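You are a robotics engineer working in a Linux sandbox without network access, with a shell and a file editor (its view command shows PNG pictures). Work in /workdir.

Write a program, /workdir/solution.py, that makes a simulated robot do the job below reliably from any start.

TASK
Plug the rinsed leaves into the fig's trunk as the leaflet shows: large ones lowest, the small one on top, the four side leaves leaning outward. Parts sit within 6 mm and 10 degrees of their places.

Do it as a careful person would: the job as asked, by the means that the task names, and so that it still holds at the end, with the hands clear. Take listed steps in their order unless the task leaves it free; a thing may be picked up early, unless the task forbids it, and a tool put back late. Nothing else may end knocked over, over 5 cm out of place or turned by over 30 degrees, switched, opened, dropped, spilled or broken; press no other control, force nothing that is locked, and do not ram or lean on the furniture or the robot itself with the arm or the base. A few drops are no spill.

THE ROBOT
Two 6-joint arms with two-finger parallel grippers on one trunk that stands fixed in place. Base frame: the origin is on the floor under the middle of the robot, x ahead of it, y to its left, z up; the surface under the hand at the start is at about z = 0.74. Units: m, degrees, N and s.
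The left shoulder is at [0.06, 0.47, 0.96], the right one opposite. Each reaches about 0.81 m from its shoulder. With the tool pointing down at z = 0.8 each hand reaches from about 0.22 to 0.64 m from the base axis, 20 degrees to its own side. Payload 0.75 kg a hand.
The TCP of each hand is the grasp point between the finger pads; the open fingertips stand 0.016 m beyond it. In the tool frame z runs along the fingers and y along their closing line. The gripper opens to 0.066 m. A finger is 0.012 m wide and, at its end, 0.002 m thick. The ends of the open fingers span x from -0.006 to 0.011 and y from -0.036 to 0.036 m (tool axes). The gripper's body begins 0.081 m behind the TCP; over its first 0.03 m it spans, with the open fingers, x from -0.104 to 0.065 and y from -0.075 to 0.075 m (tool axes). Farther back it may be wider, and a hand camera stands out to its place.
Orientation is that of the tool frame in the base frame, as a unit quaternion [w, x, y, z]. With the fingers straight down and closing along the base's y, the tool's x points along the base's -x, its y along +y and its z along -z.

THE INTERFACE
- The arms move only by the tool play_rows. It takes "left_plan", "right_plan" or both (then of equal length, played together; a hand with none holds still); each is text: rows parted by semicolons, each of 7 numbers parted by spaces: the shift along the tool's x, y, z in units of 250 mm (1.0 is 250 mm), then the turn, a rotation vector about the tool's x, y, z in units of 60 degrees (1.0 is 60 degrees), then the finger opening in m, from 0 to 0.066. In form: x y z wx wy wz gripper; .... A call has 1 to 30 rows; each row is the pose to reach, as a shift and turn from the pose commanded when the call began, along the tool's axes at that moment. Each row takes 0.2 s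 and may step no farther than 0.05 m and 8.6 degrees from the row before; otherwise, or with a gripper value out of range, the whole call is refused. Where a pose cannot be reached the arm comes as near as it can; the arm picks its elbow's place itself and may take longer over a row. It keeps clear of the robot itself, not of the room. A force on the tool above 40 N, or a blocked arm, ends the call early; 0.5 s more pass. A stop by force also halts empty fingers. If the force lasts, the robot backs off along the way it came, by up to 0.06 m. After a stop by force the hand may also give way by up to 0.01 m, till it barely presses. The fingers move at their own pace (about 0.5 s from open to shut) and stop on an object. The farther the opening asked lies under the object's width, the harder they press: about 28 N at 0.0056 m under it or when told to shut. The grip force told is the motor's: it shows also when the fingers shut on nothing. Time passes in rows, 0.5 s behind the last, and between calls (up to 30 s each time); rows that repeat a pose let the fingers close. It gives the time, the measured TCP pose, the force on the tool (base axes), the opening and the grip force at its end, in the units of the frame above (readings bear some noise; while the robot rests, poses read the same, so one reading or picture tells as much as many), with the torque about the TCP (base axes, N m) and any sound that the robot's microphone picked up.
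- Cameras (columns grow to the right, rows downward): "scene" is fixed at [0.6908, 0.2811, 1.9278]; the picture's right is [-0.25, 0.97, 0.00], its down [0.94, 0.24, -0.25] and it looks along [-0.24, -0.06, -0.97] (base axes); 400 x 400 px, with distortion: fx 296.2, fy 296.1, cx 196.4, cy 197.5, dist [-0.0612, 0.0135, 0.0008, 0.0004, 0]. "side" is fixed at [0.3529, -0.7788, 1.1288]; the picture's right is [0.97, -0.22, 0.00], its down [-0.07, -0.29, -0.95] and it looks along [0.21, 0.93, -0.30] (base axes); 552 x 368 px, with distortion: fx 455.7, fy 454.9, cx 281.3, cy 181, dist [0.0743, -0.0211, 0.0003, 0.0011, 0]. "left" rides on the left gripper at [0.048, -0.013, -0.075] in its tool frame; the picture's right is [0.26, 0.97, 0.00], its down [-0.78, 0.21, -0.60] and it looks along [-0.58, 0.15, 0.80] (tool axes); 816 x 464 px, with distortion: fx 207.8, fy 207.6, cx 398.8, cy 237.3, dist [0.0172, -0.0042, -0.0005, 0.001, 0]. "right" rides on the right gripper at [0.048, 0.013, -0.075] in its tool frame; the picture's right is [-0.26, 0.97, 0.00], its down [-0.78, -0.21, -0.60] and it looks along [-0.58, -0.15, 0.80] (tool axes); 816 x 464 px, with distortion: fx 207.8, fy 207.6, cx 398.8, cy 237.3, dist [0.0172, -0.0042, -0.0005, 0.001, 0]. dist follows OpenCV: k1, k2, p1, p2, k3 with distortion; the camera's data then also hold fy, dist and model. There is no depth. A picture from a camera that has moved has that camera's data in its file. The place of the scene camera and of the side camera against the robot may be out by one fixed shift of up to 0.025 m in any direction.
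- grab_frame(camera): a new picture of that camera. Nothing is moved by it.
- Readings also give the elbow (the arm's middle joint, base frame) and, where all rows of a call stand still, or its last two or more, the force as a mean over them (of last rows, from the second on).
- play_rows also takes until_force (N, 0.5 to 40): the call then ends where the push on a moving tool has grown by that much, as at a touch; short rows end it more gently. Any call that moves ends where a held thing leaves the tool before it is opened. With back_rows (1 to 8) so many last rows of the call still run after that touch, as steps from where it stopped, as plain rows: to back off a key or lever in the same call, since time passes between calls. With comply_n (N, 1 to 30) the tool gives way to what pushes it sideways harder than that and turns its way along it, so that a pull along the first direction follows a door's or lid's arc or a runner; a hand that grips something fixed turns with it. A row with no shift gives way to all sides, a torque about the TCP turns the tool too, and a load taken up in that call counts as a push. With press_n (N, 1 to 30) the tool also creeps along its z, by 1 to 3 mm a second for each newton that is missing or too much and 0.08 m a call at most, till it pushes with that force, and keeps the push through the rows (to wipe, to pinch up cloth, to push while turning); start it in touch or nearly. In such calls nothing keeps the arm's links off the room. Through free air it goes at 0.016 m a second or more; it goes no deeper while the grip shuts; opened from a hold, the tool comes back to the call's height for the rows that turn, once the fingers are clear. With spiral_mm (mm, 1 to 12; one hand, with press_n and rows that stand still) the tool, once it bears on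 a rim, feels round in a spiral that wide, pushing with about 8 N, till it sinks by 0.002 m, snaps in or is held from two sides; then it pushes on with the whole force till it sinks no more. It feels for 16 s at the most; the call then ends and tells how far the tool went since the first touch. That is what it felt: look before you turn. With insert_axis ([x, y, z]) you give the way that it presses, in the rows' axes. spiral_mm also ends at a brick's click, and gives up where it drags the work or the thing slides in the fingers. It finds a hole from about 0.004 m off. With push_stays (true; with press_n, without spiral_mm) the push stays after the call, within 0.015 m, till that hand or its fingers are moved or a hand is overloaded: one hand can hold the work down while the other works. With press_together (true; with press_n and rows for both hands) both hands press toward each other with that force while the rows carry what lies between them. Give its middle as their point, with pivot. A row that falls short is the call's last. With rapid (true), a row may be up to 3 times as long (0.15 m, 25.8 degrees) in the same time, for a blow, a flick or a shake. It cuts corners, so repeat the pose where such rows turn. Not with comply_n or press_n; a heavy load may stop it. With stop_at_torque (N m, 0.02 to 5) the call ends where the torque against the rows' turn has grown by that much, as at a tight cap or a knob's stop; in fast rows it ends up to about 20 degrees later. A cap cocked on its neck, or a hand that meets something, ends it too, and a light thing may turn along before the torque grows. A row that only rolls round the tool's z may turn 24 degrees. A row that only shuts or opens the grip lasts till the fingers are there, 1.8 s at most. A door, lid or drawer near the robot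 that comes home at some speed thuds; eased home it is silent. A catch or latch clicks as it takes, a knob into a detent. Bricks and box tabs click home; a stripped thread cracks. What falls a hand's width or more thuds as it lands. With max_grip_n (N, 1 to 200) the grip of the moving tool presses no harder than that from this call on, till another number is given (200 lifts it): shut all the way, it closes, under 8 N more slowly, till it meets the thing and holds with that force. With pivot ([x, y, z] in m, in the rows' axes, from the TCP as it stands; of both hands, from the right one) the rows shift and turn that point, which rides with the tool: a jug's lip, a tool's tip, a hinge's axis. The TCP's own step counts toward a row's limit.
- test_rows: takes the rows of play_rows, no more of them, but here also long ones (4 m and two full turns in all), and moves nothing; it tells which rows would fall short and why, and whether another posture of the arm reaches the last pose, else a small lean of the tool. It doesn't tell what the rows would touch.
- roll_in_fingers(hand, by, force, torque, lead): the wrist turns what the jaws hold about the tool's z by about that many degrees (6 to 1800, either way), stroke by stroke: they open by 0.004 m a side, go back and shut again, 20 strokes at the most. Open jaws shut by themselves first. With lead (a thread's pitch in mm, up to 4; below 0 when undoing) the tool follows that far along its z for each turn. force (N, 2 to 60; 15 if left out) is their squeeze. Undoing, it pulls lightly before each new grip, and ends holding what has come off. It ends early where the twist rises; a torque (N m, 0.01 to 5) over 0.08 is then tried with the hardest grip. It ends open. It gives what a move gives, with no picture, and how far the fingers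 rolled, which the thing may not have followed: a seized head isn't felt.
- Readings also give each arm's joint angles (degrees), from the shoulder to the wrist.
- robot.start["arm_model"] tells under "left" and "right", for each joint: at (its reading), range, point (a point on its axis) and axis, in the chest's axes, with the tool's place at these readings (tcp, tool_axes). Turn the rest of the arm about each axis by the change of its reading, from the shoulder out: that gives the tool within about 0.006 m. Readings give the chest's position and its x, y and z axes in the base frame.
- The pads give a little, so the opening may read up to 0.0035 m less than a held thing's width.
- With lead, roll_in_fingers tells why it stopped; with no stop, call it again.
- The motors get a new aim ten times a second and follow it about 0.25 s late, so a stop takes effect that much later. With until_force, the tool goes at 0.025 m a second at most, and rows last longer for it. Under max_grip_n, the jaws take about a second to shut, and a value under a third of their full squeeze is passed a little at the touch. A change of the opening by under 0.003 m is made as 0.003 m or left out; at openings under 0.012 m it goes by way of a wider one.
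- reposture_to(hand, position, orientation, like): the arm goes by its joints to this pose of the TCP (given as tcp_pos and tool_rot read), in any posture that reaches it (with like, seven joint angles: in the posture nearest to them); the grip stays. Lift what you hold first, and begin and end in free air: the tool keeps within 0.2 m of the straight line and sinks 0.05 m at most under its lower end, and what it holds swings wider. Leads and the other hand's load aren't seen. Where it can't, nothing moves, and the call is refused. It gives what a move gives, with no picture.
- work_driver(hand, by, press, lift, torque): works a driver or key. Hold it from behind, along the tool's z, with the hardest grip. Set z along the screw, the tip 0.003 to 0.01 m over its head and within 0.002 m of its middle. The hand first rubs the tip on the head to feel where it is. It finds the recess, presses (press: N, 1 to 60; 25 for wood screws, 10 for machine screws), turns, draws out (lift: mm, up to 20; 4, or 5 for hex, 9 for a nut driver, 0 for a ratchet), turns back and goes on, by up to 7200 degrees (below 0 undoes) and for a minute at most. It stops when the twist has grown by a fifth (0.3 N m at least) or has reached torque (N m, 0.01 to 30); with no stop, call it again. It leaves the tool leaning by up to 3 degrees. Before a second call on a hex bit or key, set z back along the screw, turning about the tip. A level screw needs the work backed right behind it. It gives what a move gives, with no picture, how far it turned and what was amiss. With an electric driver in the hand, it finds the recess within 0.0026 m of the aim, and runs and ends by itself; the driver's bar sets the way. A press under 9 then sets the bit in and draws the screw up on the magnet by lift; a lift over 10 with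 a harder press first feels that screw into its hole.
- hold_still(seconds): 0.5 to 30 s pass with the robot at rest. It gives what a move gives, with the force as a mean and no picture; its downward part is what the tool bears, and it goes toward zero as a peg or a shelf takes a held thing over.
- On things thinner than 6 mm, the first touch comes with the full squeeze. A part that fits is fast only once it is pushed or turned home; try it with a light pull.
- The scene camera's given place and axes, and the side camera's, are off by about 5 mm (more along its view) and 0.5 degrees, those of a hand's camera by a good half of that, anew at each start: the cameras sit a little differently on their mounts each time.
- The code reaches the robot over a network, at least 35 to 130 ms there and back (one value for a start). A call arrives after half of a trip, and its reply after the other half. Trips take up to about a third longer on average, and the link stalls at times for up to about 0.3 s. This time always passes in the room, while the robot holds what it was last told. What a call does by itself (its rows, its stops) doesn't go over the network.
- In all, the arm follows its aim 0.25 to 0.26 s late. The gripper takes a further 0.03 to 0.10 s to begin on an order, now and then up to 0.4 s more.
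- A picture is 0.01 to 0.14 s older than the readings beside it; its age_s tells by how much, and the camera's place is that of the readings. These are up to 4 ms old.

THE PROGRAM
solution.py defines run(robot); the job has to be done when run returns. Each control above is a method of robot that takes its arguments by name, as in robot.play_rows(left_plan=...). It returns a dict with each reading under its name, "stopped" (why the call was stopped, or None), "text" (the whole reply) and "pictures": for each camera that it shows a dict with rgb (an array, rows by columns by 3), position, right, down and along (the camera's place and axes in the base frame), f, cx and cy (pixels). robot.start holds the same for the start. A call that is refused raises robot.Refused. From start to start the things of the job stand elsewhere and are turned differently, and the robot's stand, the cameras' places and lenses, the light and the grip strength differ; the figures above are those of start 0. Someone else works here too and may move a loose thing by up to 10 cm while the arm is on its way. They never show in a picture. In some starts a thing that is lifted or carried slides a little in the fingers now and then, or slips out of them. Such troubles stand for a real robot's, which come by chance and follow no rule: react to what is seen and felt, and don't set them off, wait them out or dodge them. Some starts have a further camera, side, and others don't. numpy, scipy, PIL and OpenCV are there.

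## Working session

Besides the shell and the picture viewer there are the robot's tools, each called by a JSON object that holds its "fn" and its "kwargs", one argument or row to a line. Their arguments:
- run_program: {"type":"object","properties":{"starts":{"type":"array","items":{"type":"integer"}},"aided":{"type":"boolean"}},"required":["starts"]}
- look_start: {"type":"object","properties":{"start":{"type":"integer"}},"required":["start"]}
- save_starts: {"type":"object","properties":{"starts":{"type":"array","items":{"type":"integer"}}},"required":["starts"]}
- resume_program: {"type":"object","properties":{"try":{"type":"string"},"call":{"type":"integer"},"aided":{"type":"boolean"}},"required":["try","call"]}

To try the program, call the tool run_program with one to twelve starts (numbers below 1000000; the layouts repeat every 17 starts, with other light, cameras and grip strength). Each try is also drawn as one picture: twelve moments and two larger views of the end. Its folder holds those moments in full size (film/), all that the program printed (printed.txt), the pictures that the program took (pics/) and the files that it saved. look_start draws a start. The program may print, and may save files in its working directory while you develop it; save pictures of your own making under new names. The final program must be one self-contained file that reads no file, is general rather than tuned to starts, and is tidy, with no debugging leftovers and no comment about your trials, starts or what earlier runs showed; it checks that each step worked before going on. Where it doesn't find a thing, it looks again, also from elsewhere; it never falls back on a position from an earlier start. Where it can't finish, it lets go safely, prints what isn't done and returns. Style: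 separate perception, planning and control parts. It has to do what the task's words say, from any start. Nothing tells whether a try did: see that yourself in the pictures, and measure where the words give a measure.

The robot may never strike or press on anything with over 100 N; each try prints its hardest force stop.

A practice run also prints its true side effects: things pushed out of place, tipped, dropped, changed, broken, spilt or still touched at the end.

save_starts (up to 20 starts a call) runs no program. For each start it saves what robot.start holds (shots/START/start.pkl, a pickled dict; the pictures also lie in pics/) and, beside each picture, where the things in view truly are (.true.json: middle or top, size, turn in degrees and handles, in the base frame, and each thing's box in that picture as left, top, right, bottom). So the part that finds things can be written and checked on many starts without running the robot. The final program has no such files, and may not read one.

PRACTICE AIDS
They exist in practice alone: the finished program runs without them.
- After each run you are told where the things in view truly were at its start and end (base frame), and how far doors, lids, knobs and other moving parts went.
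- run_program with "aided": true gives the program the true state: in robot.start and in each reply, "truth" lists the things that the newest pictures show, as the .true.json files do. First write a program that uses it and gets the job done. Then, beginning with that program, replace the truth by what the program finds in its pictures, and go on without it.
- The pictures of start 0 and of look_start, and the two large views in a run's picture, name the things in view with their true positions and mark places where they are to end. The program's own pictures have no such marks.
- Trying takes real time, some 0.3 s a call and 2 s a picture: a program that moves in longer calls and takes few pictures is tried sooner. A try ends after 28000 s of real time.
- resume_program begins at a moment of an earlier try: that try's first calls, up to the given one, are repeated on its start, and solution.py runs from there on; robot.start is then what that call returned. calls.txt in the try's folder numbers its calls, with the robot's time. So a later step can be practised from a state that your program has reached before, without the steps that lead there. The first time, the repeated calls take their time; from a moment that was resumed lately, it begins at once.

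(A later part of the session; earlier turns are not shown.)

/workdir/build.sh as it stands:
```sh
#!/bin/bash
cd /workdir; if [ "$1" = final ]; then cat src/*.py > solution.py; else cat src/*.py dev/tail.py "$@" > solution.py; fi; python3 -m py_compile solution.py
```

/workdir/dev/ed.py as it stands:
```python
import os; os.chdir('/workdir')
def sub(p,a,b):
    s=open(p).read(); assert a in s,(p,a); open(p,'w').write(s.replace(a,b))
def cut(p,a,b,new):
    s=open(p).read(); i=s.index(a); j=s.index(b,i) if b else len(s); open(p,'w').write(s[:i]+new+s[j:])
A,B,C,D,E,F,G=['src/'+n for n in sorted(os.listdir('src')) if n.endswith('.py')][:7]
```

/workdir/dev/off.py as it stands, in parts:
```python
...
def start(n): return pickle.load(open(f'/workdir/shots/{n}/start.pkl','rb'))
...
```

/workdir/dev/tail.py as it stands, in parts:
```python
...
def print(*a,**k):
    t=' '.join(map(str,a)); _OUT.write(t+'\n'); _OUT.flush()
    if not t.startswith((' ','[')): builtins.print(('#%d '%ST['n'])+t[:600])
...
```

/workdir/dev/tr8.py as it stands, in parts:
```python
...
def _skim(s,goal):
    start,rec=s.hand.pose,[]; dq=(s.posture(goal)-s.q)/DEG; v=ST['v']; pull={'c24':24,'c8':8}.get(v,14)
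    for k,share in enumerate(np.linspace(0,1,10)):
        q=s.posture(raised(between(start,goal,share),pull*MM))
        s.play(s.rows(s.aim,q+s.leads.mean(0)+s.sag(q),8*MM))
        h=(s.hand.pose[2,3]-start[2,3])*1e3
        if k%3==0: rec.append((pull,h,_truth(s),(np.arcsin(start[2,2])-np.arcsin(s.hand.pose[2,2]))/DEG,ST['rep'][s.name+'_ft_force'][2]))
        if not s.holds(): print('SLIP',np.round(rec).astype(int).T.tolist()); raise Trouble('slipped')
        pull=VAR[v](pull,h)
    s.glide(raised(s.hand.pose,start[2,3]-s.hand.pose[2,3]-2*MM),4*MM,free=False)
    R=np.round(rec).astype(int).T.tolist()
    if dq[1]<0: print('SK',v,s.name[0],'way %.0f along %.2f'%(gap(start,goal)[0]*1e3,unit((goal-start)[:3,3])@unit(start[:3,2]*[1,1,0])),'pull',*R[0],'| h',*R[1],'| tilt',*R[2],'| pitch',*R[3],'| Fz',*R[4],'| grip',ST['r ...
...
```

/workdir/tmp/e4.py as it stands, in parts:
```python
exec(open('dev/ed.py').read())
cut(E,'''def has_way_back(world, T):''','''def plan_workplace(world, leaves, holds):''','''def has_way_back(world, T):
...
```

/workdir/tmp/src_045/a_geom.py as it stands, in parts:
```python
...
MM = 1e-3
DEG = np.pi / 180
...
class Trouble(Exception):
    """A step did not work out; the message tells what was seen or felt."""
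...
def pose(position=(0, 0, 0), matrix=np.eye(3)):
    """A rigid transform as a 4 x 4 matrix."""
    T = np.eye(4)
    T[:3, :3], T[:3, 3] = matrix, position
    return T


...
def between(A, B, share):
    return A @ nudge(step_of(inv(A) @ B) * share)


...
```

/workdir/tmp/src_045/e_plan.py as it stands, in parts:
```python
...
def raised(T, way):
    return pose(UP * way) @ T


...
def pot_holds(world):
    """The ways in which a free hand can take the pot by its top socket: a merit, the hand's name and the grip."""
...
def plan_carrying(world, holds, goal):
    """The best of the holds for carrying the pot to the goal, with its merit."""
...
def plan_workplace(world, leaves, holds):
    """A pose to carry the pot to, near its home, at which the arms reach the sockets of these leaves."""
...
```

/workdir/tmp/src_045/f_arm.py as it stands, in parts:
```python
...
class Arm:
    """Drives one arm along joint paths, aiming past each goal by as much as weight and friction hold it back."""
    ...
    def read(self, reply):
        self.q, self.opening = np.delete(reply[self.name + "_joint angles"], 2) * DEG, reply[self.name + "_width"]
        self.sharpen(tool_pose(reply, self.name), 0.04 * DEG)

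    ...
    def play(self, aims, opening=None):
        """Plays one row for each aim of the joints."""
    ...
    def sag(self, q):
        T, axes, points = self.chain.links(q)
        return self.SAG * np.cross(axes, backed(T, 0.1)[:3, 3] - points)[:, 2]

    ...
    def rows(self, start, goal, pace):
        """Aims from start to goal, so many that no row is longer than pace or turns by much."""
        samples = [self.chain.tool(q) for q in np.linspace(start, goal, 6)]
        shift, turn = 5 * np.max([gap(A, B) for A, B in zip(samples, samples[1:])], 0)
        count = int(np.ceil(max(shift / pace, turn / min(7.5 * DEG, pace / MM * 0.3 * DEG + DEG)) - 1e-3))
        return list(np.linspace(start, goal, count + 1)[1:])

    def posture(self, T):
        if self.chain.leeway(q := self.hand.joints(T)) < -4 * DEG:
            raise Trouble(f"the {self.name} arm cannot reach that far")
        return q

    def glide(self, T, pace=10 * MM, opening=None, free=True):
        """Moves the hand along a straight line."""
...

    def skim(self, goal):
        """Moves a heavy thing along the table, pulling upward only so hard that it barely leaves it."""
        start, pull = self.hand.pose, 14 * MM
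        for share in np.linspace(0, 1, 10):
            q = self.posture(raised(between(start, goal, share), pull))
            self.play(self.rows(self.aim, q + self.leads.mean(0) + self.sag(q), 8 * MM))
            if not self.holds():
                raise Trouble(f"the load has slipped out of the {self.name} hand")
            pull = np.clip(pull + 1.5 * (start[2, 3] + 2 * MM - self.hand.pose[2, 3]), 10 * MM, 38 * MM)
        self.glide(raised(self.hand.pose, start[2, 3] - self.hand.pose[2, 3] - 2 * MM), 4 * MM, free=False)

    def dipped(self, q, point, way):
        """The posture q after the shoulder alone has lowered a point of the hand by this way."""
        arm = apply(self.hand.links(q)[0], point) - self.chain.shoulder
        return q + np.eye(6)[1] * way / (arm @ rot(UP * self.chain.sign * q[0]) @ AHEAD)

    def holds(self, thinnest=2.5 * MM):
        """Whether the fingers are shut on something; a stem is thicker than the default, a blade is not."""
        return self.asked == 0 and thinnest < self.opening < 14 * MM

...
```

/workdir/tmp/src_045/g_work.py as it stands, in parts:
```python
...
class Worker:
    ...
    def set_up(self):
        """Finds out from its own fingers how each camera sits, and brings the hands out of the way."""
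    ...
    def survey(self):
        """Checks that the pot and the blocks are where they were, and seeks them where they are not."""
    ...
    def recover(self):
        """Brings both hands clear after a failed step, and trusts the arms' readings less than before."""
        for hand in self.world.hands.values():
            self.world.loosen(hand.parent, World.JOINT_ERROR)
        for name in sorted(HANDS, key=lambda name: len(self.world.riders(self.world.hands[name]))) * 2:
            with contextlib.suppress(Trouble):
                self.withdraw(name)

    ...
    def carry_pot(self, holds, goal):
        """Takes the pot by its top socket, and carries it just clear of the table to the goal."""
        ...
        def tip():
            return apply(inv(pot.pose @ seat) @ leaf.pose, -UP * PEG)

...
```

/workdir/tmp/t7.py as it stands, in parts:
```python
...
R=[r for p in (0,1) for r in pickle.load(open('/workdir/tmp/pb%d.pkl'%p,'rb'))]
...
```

{"fn": "run_program", "kwargs": {
  "starts": [139,173,122,154,147,156],
  "aided": true
}}

```text
start 139: the program ran to its end; ended at 58 s after 28 calls; force stops 0; side effects: none; picture: runs/049_start139/film.png
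truly, at the start (base frame, m): potted fig trunk middle [0.611, -0.035, 0.829], turned -116.0 degrees; medium fig leaf middle [0.594, 0.34, 0.8], turned -31.0 degrees; small fig leaf middle [0.52, 0.262, 0.801], turned -31.0 degrees; large fig leaf middle [0.503, 0.15, 0.795], turned -31.0 degrees; large fig leaf middle [0.571, -0.225, 0.795], turned 24.0 degrees; medium fig leaf middle [0.596, -0.329, 0.8], turned 24.0 degrees
truly, at the end (base frame, m): potted fig trunk middle [0.611, -0.035, 0.829], turned -116.0 degrees; medium fig leaf middle [0.594, 0.34, 0.8], turned -31.0 degrees; small fig leaf middle [0.52, 0.262, 0.801], turned -31.0 degrees; large fig leaf middle [0.503, 0.15, 0.795], turned -31.0 degrees; large fig leaf middle [0.571, -0.225, 0.795], turned 24.0 degrees; medium fig leaf middle [0.596, -0.329, 0.8], turned 24.0 degrees; drying block middle [0.508, 0.27, 0.751], turned -121.0 degrees; drying block middle [0.54, -0.297, 0.751], turned -66.0 degrees; leaflet middle [0.883, 0.058, 0.873], turned -82.0 degrees
Traceback (most recent call last):
  File "solution.py", line 2055, in run
    try: (globals().get('trial') or Worker.work)(w); w.leave()
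         ~~~~~~~~~~~~~~~~~~~~~~~~~~~~~~~~~~~~~~~^^^
  File "solution.py", line 2087, in trial
    if plan_carrying(world,holds,T)[0]>0: w.carry_pot(holds,T)
                                          ~~~~~~~~~~~^^^^^^^^^
  File "solution.py", line 1997, in g
    c=pre(s,*a,**k) if pre else None; r=f(s,*a,**k)
                                        ~^^^^^^^^^^
  File "solution.py", line 1668, in carry_pot
    arm.skim(goal @ inv(pot.local))
    ~~~~~~~~^^^^^^^^^^^^^^^^^^^^^^^
  File "solution.py", line 2073, in _skim
    if k%3==0: rec.append((pull,h,_truth(s),(np.arcsin(start[2,2])-np.arcsin(s.hand.pose[2,2]))/DEG,ST['rep'][s.name+'_ft_force'][2]))
                                                                                                    ~~~~~~~~~^^^^^^^^^^^^^^^^^^^^
KeyError: 'left_ft_force'
#9 undone ['large leaf of the long block', 'large leaf of the short block', 'medium leaf of the long block', 'medium leaf of the short block', 'small leaf of the long block'] back True [2. 0.] END calls 28 pics 9 t 58.2 real 69 cpu 21

start 173: the program ran to its end; ended at 57 s after 28 calls; force stops 0; side effects: none; picture: runs/049_start173/film.png
truly, at the start (base frame, m): potted fig trunk middle [0.611, -0.035, 0.829], turned -116.0 degrees; medium fig leaf middle [0.594, 0.34, 0.8], turned -31.0 degrees; small fig leaf middle [0.52, 0.262, 0.801], turned -31.0 degrees; large fig leaf middle [0.503, 0.15, 0.795], turned -31.0 degrees; large fig leaf middle [0.571, -0.225, 0.795], turned 24.0 degrees; medium fig leaf middle [0.596, -0.329, 0.8], turned 24.0 degrees; drying block middle [0.508, 0.27, 0.751], turned -121.0 degrees
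truly, at the end (base frame, m): potted fig trunk middle [0.61, -0.036, 0.829], turned -116.0 degrees; medium fig leaf middle [0.594, 0.34, 0.8], turned -31.0 degrees; small fig leaf middle [0.52, 0.262, 0.801], turned -31.0 degrees; large fig leaf middle [0.503, 0.15, 0.795], turned -31.0 degrees; large fig leaf middle [0.571, -0.225, 0.795], turned 24.0 degrees; medium fig leaf middle [0.596, -0.329, 0.8], turned 24.0 degrees; drying block middle [0.508, 0.27, 0.751], turned -121.0 degrees; drying block middle [0.54, -0.297, 0.751], turned -66.0 degrees; leaflet middle [0.883, 0.058, 0.873], turned -82.0 degrees
Traceback (most recent call last):
  File "solution.py", line 2055, in run
    try: (globals().get('trial') or Worker.work)(w); w.leave()
         ~~~~~~~~~~~~~~~~~~~~~~~~~~~~~~~~~~~~~~~^^^
  File "solution.py", line 2087, in trial
    if plan_carrying(world,holds,T)[0]>0: w.carry_pot(holds,T)
                                          ~~~~~~~~~~~^^^^^^^^^
  File "solution.py", line 1997, in g
    c=pre(s,*a,**k) if pre else None; r=f(s,*a,**k)
                                        ~^^^^^^^^^^
  File "solution.py", line 1668, in carry_pot
    arm.skim(goal @ inv(pot.local))
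    ~~~~~~~~^^^^^^^^^^^^^^^^^^^^^^^
  File "solution.py", line 2073, in _skim
    if k%3==0: rec.append((pull,h,_truth(s),(np.arcsin(start[2,2])-np.arcsin(s.hand.pose[2,2]))/DEG,ST['rep'][s.name+'_ft_force'][2]))
                                                                                                    ~~~~~~~~~^^^^^^^^^^^^^^^^^^^^
KeyError: 'left_ft_force'
#10 undone ['large leaf of the long block', 'large leaf of the short block', 'medium leaf of the long block', 'medium leaf of the short block', 'small leaf of the long block'] back True [3. 0.] END calls 28 pics 10 t 56.8 real 75 cpu 20

start 122: the program ran to its end; ended at 62 s after 33 calls; force stops 0; side effects: none; picture: runs/049_start122/film.png
truly, at the start (base frame, m): potted fig trunk middle [0.611, -0.035, 0.829], turned -116.0 degrees; medium fig leaf middle [0.594, 0.341, 0.8], turned -31.0 degrees; small fig leaf middle [0.52, 0.262, 0.801], turned -31.0 degrees; large fig leaf middle [0.503, 0.15, 0.795], turned -31.0 degrees; large fig leaf middle [0.571, -0.225, 0.795], turned 24.0 degrees; medium fig leaf middle [0.596, -0.329, 0.8], turned 24.0 degrees; drying block middle [0.54, -0.297, 0.751], turned -66.0 degrees
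truly, at the end (base frame, m): potted fig trunk middle [0.611, -0.035, 0.829], turned -116.0 degrees; medium fig leaf middle [0.594, 0.341, 0.8], turned -31.0 degrees; small fig leaf middle [0.52, 0.262, 0.801], turned -31.0 degrees; large fig leaf middle [0.503, 0.15, 0.795], turned -31.0 degrees; large fig leaf middle [0.571, -0.225, 0.795], turned 24.0 degrees; medium fig leaf middle [0.596, -0.329, 0.8], turned 24.0 degrees; drying block middle [0.508, 0.27, 0.751], turned -121.0 degrees; drying block middle [0.54, -0.297, 0.751], turned -66.0 degrees; leaflet middle [0.883, 0.058, 0.873], turned -82.0 degrees
Traceback (most recent call last):
  File "solution.py", line 2055, in run
    try: (globals().get('trial') or Worker.work)(w); w.leave()
         ~~~~~~~~~~~~~~~~~~~~~~~~~~~~~~~~~~~~~~~^^^
  File "solution.py", line 2087, in trial
    if plan_carrying(world,holds,T)[0]>0: w.carry_pot(holds,T)
                                          ~~~~~~~~~~~^^^^^^^^^
  File "solution.py", line 1997, in g
    c=pre(s,*a,**k) if pre else None; r=f(s,*a,**k)
                                        ~^^^^^^^^^^
  File "solution.py", line 1668, in carry_pot
    arm.skim(goal @ inv(pot.local))
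    ~~~~~~~~^^^^^^^^^^^^^^^^^^^^^^^
  File "solution.py", line 2073, in _skim
    if k%3==0: rec.append((pull,h,_truth(s),(np.arcsin(start[2,2])-np.arcsin(s.hand.pose[2,2]))/DEG,ST['rep'][s.name+'_ft_force'][2]))
                                                                                                    ~~~~~~~~~^^^^^^^^^^^^^^^^^^^^
KeyError: 'left_ft_force'
#11 undone ['large leaf of the long block', 'large leaf of the short block', 'medium leaf of the long block', 'medium leaf of the short block', 'small leaf of the long block'] back True [3. 0.] END calls 33 pics 11 t 62.0 real 77 cpu 20

start 154: the program ran to its end; ended at 61 s after 31 calls; force stops 0; side effects: none; picture: runs/049_start154/film.png
truly, at the start (base frame, m): potted fig trunk middle [0.585, -0.07, 0.829], turned -76.0 degrees; medium fig leaf middle [0.498, 0.267, 0.8], turned 18.0 degrees; small fig leaf middle [0.508, 0.16, 0.801], turned 18.0 degrees; large fig leaf middle [0.582, 0.073, 0.795], turned 18.0 degrees; large fig leaf middle [0.479, -0.225, 0.795], turned 20.0 degrees; medium fig leaf middle [0.494, -0.331, 0.8], turned 20.0 degrees; drying block middle [0.442, -0.294, 0.751], turned -70.0 degrees; drying block middle [0.494, 0.156, 0.751], turned -72.0 degrees
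truly, at the end (base frame, m): potted fig trunk middle [0.585, -0.07, 0.829], turned -76.0 degrees; medium fig leaf middle [0.498, 0.267, 0.8], turned 18.0 degrees; small fig leaf middle [0.508, 0.16, 0.801], turned 18.0 degrees; large fig leaf middle [0.582, 0.073, 0.795], turned 18.0 degrees; large fig leaf middle [0.479, -0.225, 0.795], turned 20.0 degrees; medium fig leaf middle [0.494, -0.331, 0.8], turned 20.0 degrees; drying block middle [0.442, -0.294, 0.751], turned -70.0 degrees; drying block middle [0.494, 0.156, 0.751], turned -72.0 degrees; leaflet middle [0.801, -0.027, 0.873], turned -85.0 degrees
Traceback (most recent call last):
  File "solution.py", line 2055, in run
    try: (globals().get('trial') or Worker.work)(w); w.leave()
         ~~~~~~~~~~~~~~~~~~~~~~~~~~~~~~~~~~~~~~~^^^
  File "solution.py", line 2087, in trial
    if plan_carrying(world,holds,T)[0]>0: w.carry_pot(holds,T)
                                          ~~~~~~~~~~~^^^^^^^^^
  File "solution.py", line 1997, in g
    c=pre(s,*a,**k) if pre else None; r=f(s,*a,**k)
                                        ~^^^^^^^^^^
  File "solution.py", line 1668, in carry_pot
    arm.skim(goal @ inv(pot.local))
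    ~~~~~~~~^^^^^^^^^^^^^^^^^^^^^^^
  File "solution.py", line 2073, in _skim
    if k%3==0: rec.append((pull,h,_truth(s),(np.arcsin(start[2,2])-np.arcsin(s.hand.pose[2,2]))/DEG,ST['rep'][s.name+'_ft_force'][2]))
                                                                                                    ~~~~~~~~~^^^^^^^^^^^^^^^^^^^^
KeyError: 'right_ft_force'
#11 undone ['large leaf of the long block', 'large leaf of the short block', 'medium leaf of the long block', 'medium leaf of the short block', 'small leaf of the long block'] back True [3. 0.] END calls 31 pics 11 t 61.1 real 72 cpu 20

start 147: the program ran to its end; ended at 61 s after 29 calls; force stops 0; side effects: none; picture: runs/049_start147/film.png
truly, at the start (base frame, m): potted fig trunk middle [0.583, -0.018, 0.829], turned -104.0 degrees; medium fig leaf middle [0.486, 0.242, 0.8], turned -27.0 degrees; small fig leaf middle [0.418, 0.159, 0.801], turned -27.0 degrees; large fig leaf middle [0.411, 0.045, 0.795], turned -27.0 degrees; large fig leaf middle [0.499, -0.191, 0.795], turned -11.0 degrees; medium fig leaf middle [0.458, -0.29, 0.8], turned -11.0 degrees; drying block middle [0.405, 0.165, 0.751], turned -117.0 degrees; drying block middle [0.432, -0.231, 0.751], turned -101.0 degrees
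truly, at the end (base frame, m): potted fig trunk middle [0.583, -0.018, 0.829], turned -104.0 degrees; medium fig leaf middle [0.486, 0.242, 0.8], turned -27.0 degrees; small fig leaf middle [0.418, 0.159, 0.801], turned -27.0 degrees; large fig leaf middle [0.411, 0.045, 0.795], turned -27.0 degrees; large fig leaf middle [0.499, -0.191, 0.795], turned -11.0 degrees; medium fig leaf middle [0.458, -0.29, 0.8], turned -11.0 degrees; drying block middle [0.405, 0.165, 0.751], turned -117.0 degrees; drying block middle [0.432, -0.231, 0.751], turned -101.0 degrees; leaflet middle [0.852, 0.004, 0.873], turned -72.0 degrees
Traceback (most recent call last):
  File "solution.py", line 2055, in run
    try: (globals().get('trial') or Worker.work)(w); w.leave()
         ~~~~~~~~~~~~~~~~~~~~~~~~~~~~~~~~~~~~~~~^^^
  File "solution.py", line 2087, in trial
    if plan_carrying(world,holds,T)[0]>0: w.carry_pot(holds,T)
                                          ~~~~~~~~~~~^^^^^^^^^
  File "solution.py", line 1997, in g
    c=pre(s,*a,**k) if pre else None; r=f(s,*a,**k)
                                        ~^^^^^^^^^^
  File "solution.py", line 1668, in carry_pot
    arm.skim(goal @ inv(pot.local))
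    ~~~~~~~~^^^^^^^^^^^^^^^^^^^^^^^
  File "solution.py", line 2073, in _skim
    if k%3==0: rec.append((pull,h,_truth(s),(np.arcsin(start[2,2])-np.arcsin(s.hand.pose[2,2]))/DEG,ST['rep'][s.name+'_ft_force'][2]))
                                                                                                    ~~~~~~~~~^^^^^^^^^^^^^^^^^^^^
KeyError: 'left_ft_force'
#10 undone ['large leaf of the long block', 'large leaf of the short block', 'medium leaf of the long block', 'medium leaf of the short block', 'small leaf of the long block'] back True [2. 0.] END calls 29 pics 10 t 61.1 real 69 cpu 22

start 156: the program ran to its end; ended at 59 s after 31 calls; force stops 0; side effects: none; picture: runs/049_start156/film.png
truly, at the start (base frame, m): potted fig trunk middle [0.611, -0.035, 0.829], turned -116.0 degrees; medium fig leaf middle [0.594, 0.34, 0.8], turned -31.0 degrees; small fig leaf middle [0.52, 0.262, 0.801], turned -31.0 degrees; large fig leaf middle [0.503, 0.15, 0.795], turned -31.0 degrees; large fig leaf middle [0.571, -0.225, 0.795], turned 24.0 degrees; medium fig leaf middle [0.596, -0.329, 0.8], turned 24.0 degrees; drying block middle [0.508, 0.27, 0.751], turned -121.0 degrees; drying block middle [0.54, -0.297, 0.751], turned -66.0 degrees
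truly, at the end (base frame, m): potted fig trunk middle [0.61, -0.035, 0.829], turned -116.0 degrees; medium fig leaf middle [0.594, 0.34, 0.8], turned -31.0 degrees; small fig leaf middle [0.52, 0.262, 0.801], turned -31.0 degrees; large fig leaf middle [0.503, 0.15, 0.795], turned -31.0 degrees; large fig leaf middle [0.571, -0.225, 0.795], turned 24.0 degrees; medium fig leaf middle [0.596, -0.329, 0.8], turned 24.0 degrees; drying block middle [0.508, 0.27, 0.751], turned -121.0 degrees; drying block middle [0.54, -0.297, 0.751], turned -66.0 degrees; leaflet middle [0.883, 0.058, 0.873], turned -82.0 degrees
Traceback (most recent call last):
  File "solution.py", line 2055, in run
    try: (globals().get('trial') or Worker.work)(w); w.leave()
         ~~~~~~~~~~~~~~~~~~~~~~~~~~~~~~~~~~~~~~~^^^
  File "solution.py", line 2087, in trial
    if plan_carrying(world,holds,T)[0]>0: w.carry_pot(holds,T)
                                          ~~~~~~~~~~~^^^^^^^^^
  File "solution.py", line 1997, in g
    c=pre(s,*a,**k) if pre else None; r=f(s,*a,**k)
                                        ~^^^^^^^^^^
  File "solution.py", line 1668, in carry_pot
    arm.skim(goal @ inv(pot.local))
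    ~~~~~~~~^^^^^^^^^^^^^^^^^^^^^^^
  File "solution.py", line 2073, in _skim
    if k%3==0: rec.append((pull,h,_truth(s),(np.arcsin(start[2,2])-np.arcsin(s.hand.pose[2,2]))/DEG,ST['rep'][s.name+'_ft_force'][2]))
                                                                                                    ~~~~~~~~~^^^^^^^^^^^^^^^^^^^^
KeyError: 'left_ft_force'
#11 undone ['large leaf of the long block', 'large leaf of the short block', 'medium leaf of the long block', 'medium leaf of the short block', 'small leaf of the long block'] back True [3. 0.] END calls 31 pics 11 t 58.6 real 75 cpu 20
```

```bash
cd /workdir && python - <<'E'
exec(open('dev/ed.py').read())
p='dev/tr8.py'
sub(p,"        h=(s.hand.pose[2,3]-start[2,3])*1e3\n","        h=(s.hand.pose[2,3]-start[2,3])*1e3; fz=ST['rep'][s.name+'_ft_force'][2]\n")
sub(p,"/DEG,ST['rep'][s.name+'_ft_force'][2]))","/DEG,fz))")
E
./build.sh dev/tr8.py
```

```text
(no output)
```

{"fn": "run_program", "kwargs": {
  "starts": [139,173,122,154,147,156],
  "aided": true
}}

```text
start 139: the program ran to its end; ended at 287 s after 255 calls; force stops 0; side effects: none; picture: runs/050_start139/film.png
truly, at the start (base frame, m): potted fig trunk middle [0.611, -0.035, 0.829], turned -116.0 degrees; medium fig leaf middle [0.594, 0.34, 0.8], turned -31.0 degrees; small fig leaf middle [0.52, 0.262, 0.801], turned -31.0 degrees; large fig leaf middle [0.503, 0.15, 0.795], turned -31.0 degrees; large fig leaf middle [0.571, -0.225, 0.795], turned 24.0 degrees; medium fig leaf middle [0.596, -0.329, 0.8], turned 24.0 degrees
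truly, at the end (base frame, m): potted fig trunk middle [0.621, -0.041, 0.829], turned -116.0 degrees; medium fig leaf middle [0.594, 0.34, 0.8], turned -31.0 degrees; small fig leaf middle [0.52, 0.262, 0.801], turned -31.0 degrees; large fig leaf middle [0.503, 0.15, 0.795], turned -31.0 degrees; large fig leaf middle [0.571, -0.225, 0.795], turned 24.0 degrees; medium fig leaf middle [0.596, -0.329, 0.8], turned 24.0 degrees; drying block middle [0.508, 0.27, 0.751], turned -121.0 degrees; drying block middle [0.54, -0.297, 0.751], turned -66.0 degrees
#10 SK old l way 127 along -0.98 pull 14 20 24 26 | h 0 1 2 2 | tilt 0 0 0 0 | pitch 1 2 2 2 | Fz -5 -8 -10 -11 | grip 33.1
#22 SK c24 l way 125 along -0.99 pull 24 24 24 24 | h 1 1 1 1 | tilt 0 0 0 0 | pitch 2 2 2 2 | Fz -9 -7 -7 -10 | grip 32.7
#32 SK c8 l way 125 along -0.99 pull 8 8 8 8 | h 0 1 1 1 | tilt 0 1 1 1 | pitch 0 0 1 1 | Fz -4 -4 -4 -4 | grip 33.0
#42 SK ramp l way 124 along -0.98 pull 14 26 34 34 | h 0 1 1 2 | tilt 0 0 0 0 | pitch 1 2 3 4 | Fz -4 -9 -12 -14 | grip 32.8
#49 undone ['large leaf of the long block', 'large leaf of the short block', 'medium leaf of the long block', 'medium leaf of the short block', 'small leaf of the long block'] back True [1. 0.] END calls 255 pics 49 t 286.9 real 311 cpu 35

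start 173: the program ran to its end; ended at 329 s after 275 calls; force stops 0; side effects: none; picture: runs/050_start173/film.png
truly, at the start (base frame, m): potted fig trunk middle [0.611, -0.035, 0.829], turned -116.0 degrees; medium fig leaf middle [0.594, 0.34, 0.8], turned -31.0 degrees; small fig leaf middle [0.52, 0.262, 0.801], turned -31.0 degrees; large fig leaf middle [0.503, 0.15, 0.795], turned -31.0 degrees; large fig leaf middle [0.571, -0.225, 0.795], turned 24.0 degrees; medium fig leaf middle [0.596, -0.329, 0.8], turned 24.0 degrees; drying block middle [0.508, 0.27, 0.751], turned -121.0 degrees
truly, at the end (base frame, m): potted fig trunk middle [0.615, -0.036, 0.829], turned -117.0 degrees; medium fig leaf middle [0.594, 0.34, 0.8], turned -31.0 degrees; small fig leaf middle [0.52, 0.262, 0.801], turned -31.0 degrees; large fig leaf middle [0.503, 0.15, 0.795], turned -31.0 degrees; large fig leaf middle [0.571, -0.225, 0.795], turned 24.0 degrees; medium fig leaf middle [0.596, -0.329, 0.8], turned 24.0 degrees; drying block middle [0.508, 0.27, 0.751], turned -121.0 degrees; drying block middle [0.54, -0.297, 0.751], turned -66.0 degrees
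#11 SK old l way 125 along -0.98 pull 14 22 26 28 | h 0 1 1 2 | tilt 0 0 0 0 | pitch 1 2 2 3 | Fz -5 -9 -9 -10 | grip 27.8
#25 SK c24 l way 125 along -0.99 pull 24 24 24 24 | h 1 1 1 2 | tilt 0 0 0 0 | pitch 2 2 2 2 | Fz -9 -7 -8 -8 | grip 28.4
#35 SK c8 l way 127 along -0.99 pull 8 8 8 8 | h 0 5 7 4 | tilt 0 7 18 29 | pitch 0 0 0 0 | Fz -4 -3 -2 -4 | grip 28.0
#36 T the pot is not where it was expected
#48 SK ramp l way 126 along -0.97 pull 14 26 34 34 | h 0 0 0 1 | tilt 0 0 0 1 | pitch 1 2 3 3 | Fz -4 -9 -13 -14 | grip 28.2
#54 undone ['large leaf of the long block', 'large leaf of the short block', 'medium leaf of the long block', 'medium leaf of the short block', 'small leaf of the long block'] back True [1. 1.] END calls 275 pics 54 t 329.3 real 326 cpu 39

start 122: the program ran to its end; ended at 296 s after 260 calls; force stops 0; side effects: none; picture: runs/050_start122/film.png
truly, at the start (base frame, m): potted fig trunk middle [0.611, -0.035, 0.829], turned -116.0 degrees; medium fig leaf middle [0.594, 0.341, 0.8], turned -31.0 degrees; small fig leaf middle [0.52, 0.262, 0.801], turned -31.0 degrees; large fig leaf middle [0.503, 0.15, 0.795], turned -31.0 degrees; large fig leaf middle [0.571, -0.225, 0.795], turned 24.0 degrees; medium fig leaf middle [0.596, -0.329, 0.8], turned 24.0 degrees; drying block middle [0.54, -0.297, 0.751], turned -66.0 degrees
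truly, at the end (base frame, m): potted fig trunk middle [0.592, -0.025, 0.829], turned -118.0 degrees; medium fig leaf middle [0.594, 0.341, 0.8], turned -31.0 degrees; small fig leaf middle [0.52, 0.262, 0.801], turned -31.0 degrees; large fig leaf middle [0.503, 0.15, 0.795], turned -31.0 degrees; large fig leaf middle [0.571, -0.225, 0.795], turned 24.0 degrees; medium fig leaf middle [0.596, -0.329, 0.8], turned 24.0 degrees; drying block middle [0.508, 0.27, 0.751], turned -121.0 degrees; drying block middle [0.54, -0.297, 0.751], turned -66.0 degrees
#10 SK old l way 106 along -0.89 pull 14 19 19 16 | h 0 2 3 3 | tilt 0 0 1 1 | pitch 1 2 1 1 | Fz -4 -7 -7 -7 | grip 22.9
#22 SK c24 l way 84 along -0.82 pull 24 24 24 24 | h 0 1 1 1 | tilt 0 0 0 0 | pitch 2 2 2 2 | Fz -8 -8 -8 -10 | grip 23.3
#34 SK c8 l way 83 along -0.82 pull 8 8 8 8 | h 0 1 1 1 | tilt 0 1 2 2 | pitch 0 0 0 0 | Fz -2 -2 -2 -4 | grip 22.7
#45 SK ramp l way 85 along -0.82 pull 14 26 34 34 | h 0 0 0 1 | tilt 0 0 0 1 | pitch 1 2 3 3 | Fz -6 -11 -13 -15 | grip 22.3
#52 undone ['large leaf of the long block', 'large leaf of the short block', 'medium leaf of the long block', 'medium leaf of the short block', 'small leaf of the long block'] back True [25.  1.] END calls 260 pics 52 t 295.9 real 312 cpu 35

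start 154: the program ran to its end; ended at 331 s after 268 calls; force stops 0; side effects: none; picture: runs/050_start154/film.png
truly, at the start (base frame, m): potted fig trunk middle [0.585, -0.07, 0.829], turned -76.0 degrees; medium fig leaf middle [0.498, 0.267, 0.8], turned 18.0 degrees; small fig leaf middle [0.508, 0.16, 0.801], turned 18.0 degrees; large fig leaf middle [0.582, 0.073, 0.795], turned 18.0 degrees; large fig leaf middle [0.479, -0.225, 0.795], turned 20.0 degrees; medium fig leaf middle [0.494, -0.331, 0.8], turned 20.0 degrees; drying block middle [0.442, -0.294, 0.751], turned -70.0 degrees; drying block middle [0.494, 0.156, 0.751], turned -72.0 degrees
truly, at the end (base frame, m): potted fig trunk middle [0.592, -0.08, 0.829], turned -75.0 degrees; medium fig leaf middle [0.498, 0.267, 0.8], turned 18.0 degrees; small fig leaf middle [0.508, 0.16, 0.801], turned 18.0 degrees; large fig leaf middle [0.582, 0.073, 0.795], turned 18.0 degrees; large fig leaf middle [0.479, -0.225, 0.795], turned 20.0 degrees; medium fig leaf middle [0.494, -0.331, 0.8], turned 20.0 degrees; drying block middle [0.442, -0.294, 0.751], turned -70.0 degrees; drying block middle [0.494, 0.156, 0.751], turned -72.0 degrees
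#11 SK old r way 65 along -0.98 pull 14 24 38 38 | h 0 -1 -3 3 | tilt 0 0 0 2 | pitch 1 2 4 3 | Fz -5 -10 -16 -13 | grip 23.1
#22 SK c24 r way 64 along -0.91 pull 24 24 24 24 | h 0 0 0 10 | tilt 0 0 0 1 | pitch 2 3 3 2 | Fz -10 -10 -10 -7 | grip 22.7
#29 T the pot is not where it was expected
#34 SK c8 l way 70 along -0.27 pull 8 8 8 8 | h 0 3 4 4 | tilt 0 1 2 1 | pitch 0 0 0 1 | Fz -1 -2 -1 -2 | grip 22.9
#46 SK ramp r way 67 along -0.89 pull 14 26 34 34 | h 0 1 1 12 | tilt 0 0 0 1 | pitch 1 3 3 3 | Fz -4 -12 -14 -9 | grip 22.9
#53 undone ['large leaf of the long block', 'large leaf of the short block', 'medium leaf of the long block', 'medium leaf of the short block', 'small leaf of the long block'] back True [10.  1.] END calls 268 pics 53 t 331.3 real 324 cpu 35

start 147: the program ran to its end; ended at 306 s after 263 calls; force stops 0; side effects: none; picture: runs/050_start147/film.png
truly, at the start (base frame, m): potted fig trunk middle [0.583, -0.018, 0.829], turned -104.0 degrees; medium fig leaf middle [0.486, 0.242, 0.8], turned -27.0 degrees; small fig leaf middle [0.418, 0.159, 0.801], turned -27.0 degrees; large fig leaf middle [0.411, 0.045, 0.795], turned -27.0 degrees; large fig leaf middle [0.499, -0.191, 0.795], turned -11.0 degrees; medium fig leaf middle [0.458, -0.29, 0.8], turned -11.0 degrees; drying block middle [0.405, 0.165, 0.751], turned -117.0 degrees; drying block middle [0.432, -0.231, 0.751], turned -101.0 degrees
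truly, at the end (base frame, m): potted fig trunk middle [0.581, -0.027, 0.829], turned -105.0 degrees; medium fig leaf middle [0.486, 0.242, 0.8], turned -27.0 degrees; small fig leaf middle [0.418, 0.159, 0.801], turned -27.0 degrees; large fig leaf middle [0.411, 0.045, 0.795], turned -27.0 degrees; large fig leaf middle [0.499, -0.191, 0.795], turned -11.0 degrees; medium fig leaf middle [0.458, -0.29, 0.8], turned -11.0 degrees; drying block middle [0.405, 0.165, 0.751], turned -117.0 degrees; drying block middle [0.432, -0.231, 0.751], turned -101.0 degrees
#11 SK old l way 65 along -0.82 pull 14 23 34 37 | h 0 0 1 2 | tilt 0 0 1 2 | pitch 1 2 3 3 | Fz -4 -8 -11 -14 | grip 23.9
#22 SK c24 l way 62 along -0.77 pull 24 24 24 24 | h 1 0 -1 0 | tilt 0 0 0 0 | pitch 2 2 2 2 | Fz -10 -10 -11 -10 | grip 23.5
#33 SK c8 l way 63 along -0.76 pull 8 8 8 8 | h 0 0 0 1 | tilt 0 1 2 3 | pitch 0 0 1 1 | Fz -1 -4 -3 -2 | grip 24.0
#46 SK ramp l way 64 along -0.80 pull 14 26 34 34 | h 0 -1 -1 0 | tilt 0 0 0 0 | pitch 1 2 3 3 | Fz -3 -9 -12 -12 | grip 23.8
#52 undone ['large leaf of the long block', 'large leaf of the short block', 'medium leaf of the long block', 'medium leaf of the short block', 'small leaf of the long block'] back True [7. 0.] END calls 263 pics 52 t 305.9 real 331 cpu 39

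start 156: the program ran to its end; ended at 311 s after 266 calls; force stops 0; side effects: none; picture: runs/050_start156/film.png
truly, at the start (base frame, m): potted fig trunk middle [0.611, -0.035, 0.829], turned -116.0 degrees; medium fig leaf middle [0.594, 0.34, 0.8], turned -31.0 degrees; small fig leaf middle [0.52, 0.262, 0.801], turned -31.0 degrees; large fig leaf middle [0.503, 0.15, 0.795], turned -31.0 degrees; large fig leaf middle [0.571, -0.225, 0.795], turned 24.0 degrees; medium fig leaf middle [0.596, -0.329, 0.8], turned 24.0 degrees; drying block middle [0.508, 0.27, 0.751], turned -121.0 degrees; drying block middle [0.54, -0.297, 0.751], turned -66.0 degrees
truly, at the end (base frame, m): potted fig trunk middle [0.617, -0.051, 0.829], turned -115.0 degrees; medium fig leaf middle [0.594, 0.34, 0.8], turned -31.0 degrees; small fig leaf middle [0.52, 0.262, 0.801], turned -31.0 degrees; large fig leaf middle [0.503, 0.15, 0.795], turned -31.0 degrees; large fig leaf middle [0.571, -0.225, 0.795], turned 24.0 degrees; medium fig leaf middle [0.596, -0.329, 0.8], turned 24.0 degrees; drying block middle [0.508, 0.27, 0.751], turned -121.0 degrees; drying block middle [0.54, -0.297, 0.751], turned -66.0 degrees
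#11 SK old l way 159 along -0.99 pull 14 20 20 18 | h 0 2 2 2 | tilt 0 2 2 2 | pitch 1 2 2 2 | Fz -8 -7 -8 -9 | grip 21.3
#22 SK c24 l way 157 along -1.00 pull 24 24 24 24 | h 1 1 1 1 | tilt 0 0 0 0 | pitch 1 2 2 3 | Fz -7 -10 -10 -12 | grip 20.4
#34 SK c8 l way 157 along -1.00 pull 8 8 8 8 | h 0 1 1 2 | tilt 0 1 1 2 | pitch 0 0 0 0 | Fz -3 -3 -3 1 | grip 21.2
#45 SK ramp l way 157 along -1.00 pull 14 26 34 34 | h 0 1 2 2 | tilt 0 0 0 1 | pitch 1 2 3 3 | Fz -3 -7 -11 -12 | grip 20.7
#51 undone ['large leaf of the long block', 'large leaf of the short block', 'medium leaf of the long block', 'medium leaf of the short block', 'small leaf of the long block'] back True [12.  1.] END calls 266 pics 51 t 310.6 real 317 cpu 35
```

```bash
cd /workdir && python - <<'E'
exec(open('dev/ed.py').read())
cut(F,"    def skim(self, goal):","    def dipped(",'''    def skim(self, goal):
        """Moves a heavy thing along the table, pulling upward so that it barely leaves it; dragged, it would tip.

        It takes a harder pull where the shoulder has to rise against its own friction.
        """
        start, least = self.hand.pose, 22 * MM if self.posture(goal)[1] < self.q[1] else 10 * MM
        pull = least + 3 * MM
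        for share in np.linspace(0, 1, 10):
            q = self.posture(raised(between(start, goal, share), pull))
            self.play(self.rows(self.aim, q + self.leads.mean(0) + self.sag(q), 8 * MM))
            rise = (self.hand.pose - start)[2, 3]
            if not self.holds() or rise > pull - 2 * MM:
                break
            pull = np.clip(pull + 1.5 * (2 * MM - rise), least, 32 * MM)
        self.glide(raised(self.hand.pose, -rise - 2 * MM), 4 * MM, free=False)
        if share < 1:
            raise Trouble(f"the load has slid in the fingers of the {self.name} hand")

''')
E
cat > dev/tr8.py <<'E'

def _truth(arm):
    rep=arm.robot.grab_frame(camera='scene')
    for t in rep.get('truth') or []:
        if 'trunk' in t['name']: return t['tilt']
    return -1
_gl=Arm.glide
def _glide(s,*a,**k):
    if 'sk' in ST: R=np.round(ST['sk'][1]).astype(int).T.tolist(); print('SK',s.name[0],'h',*R[0],'| eff',*R[1],'| tilt',_truth(s))
    return _gl(s,*a,**k)
Arm.glide=_glide
_sk=Arm.skim
def _skim(s,T):
    try: _sk(s,T)
    finally: ST.pop('sk',None)
Arm.skim=_skim
def trial(w):
    w.set_up(); world=w.world; w.survey(); home=world.pot.pose
    for v in range(2):
      holds=pot_holds(world); goal=plan_workplace(world,world.leaves,holds)[1]
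      for T in (goal,home):
        try:
            holds=pot_holds(world)
            if plan_carrying(world,holds,T)[0]<=0: T=between(world.pot.pose,T,.9)
            if plan_carrying(world,holds,T)[0]>0: w.carry_pot(holds,T)
        except Trouble as e: print('T',e); w.recover(); w.survey()
E
./build.sh dev/tr8.py
```

```text
(no output)
```

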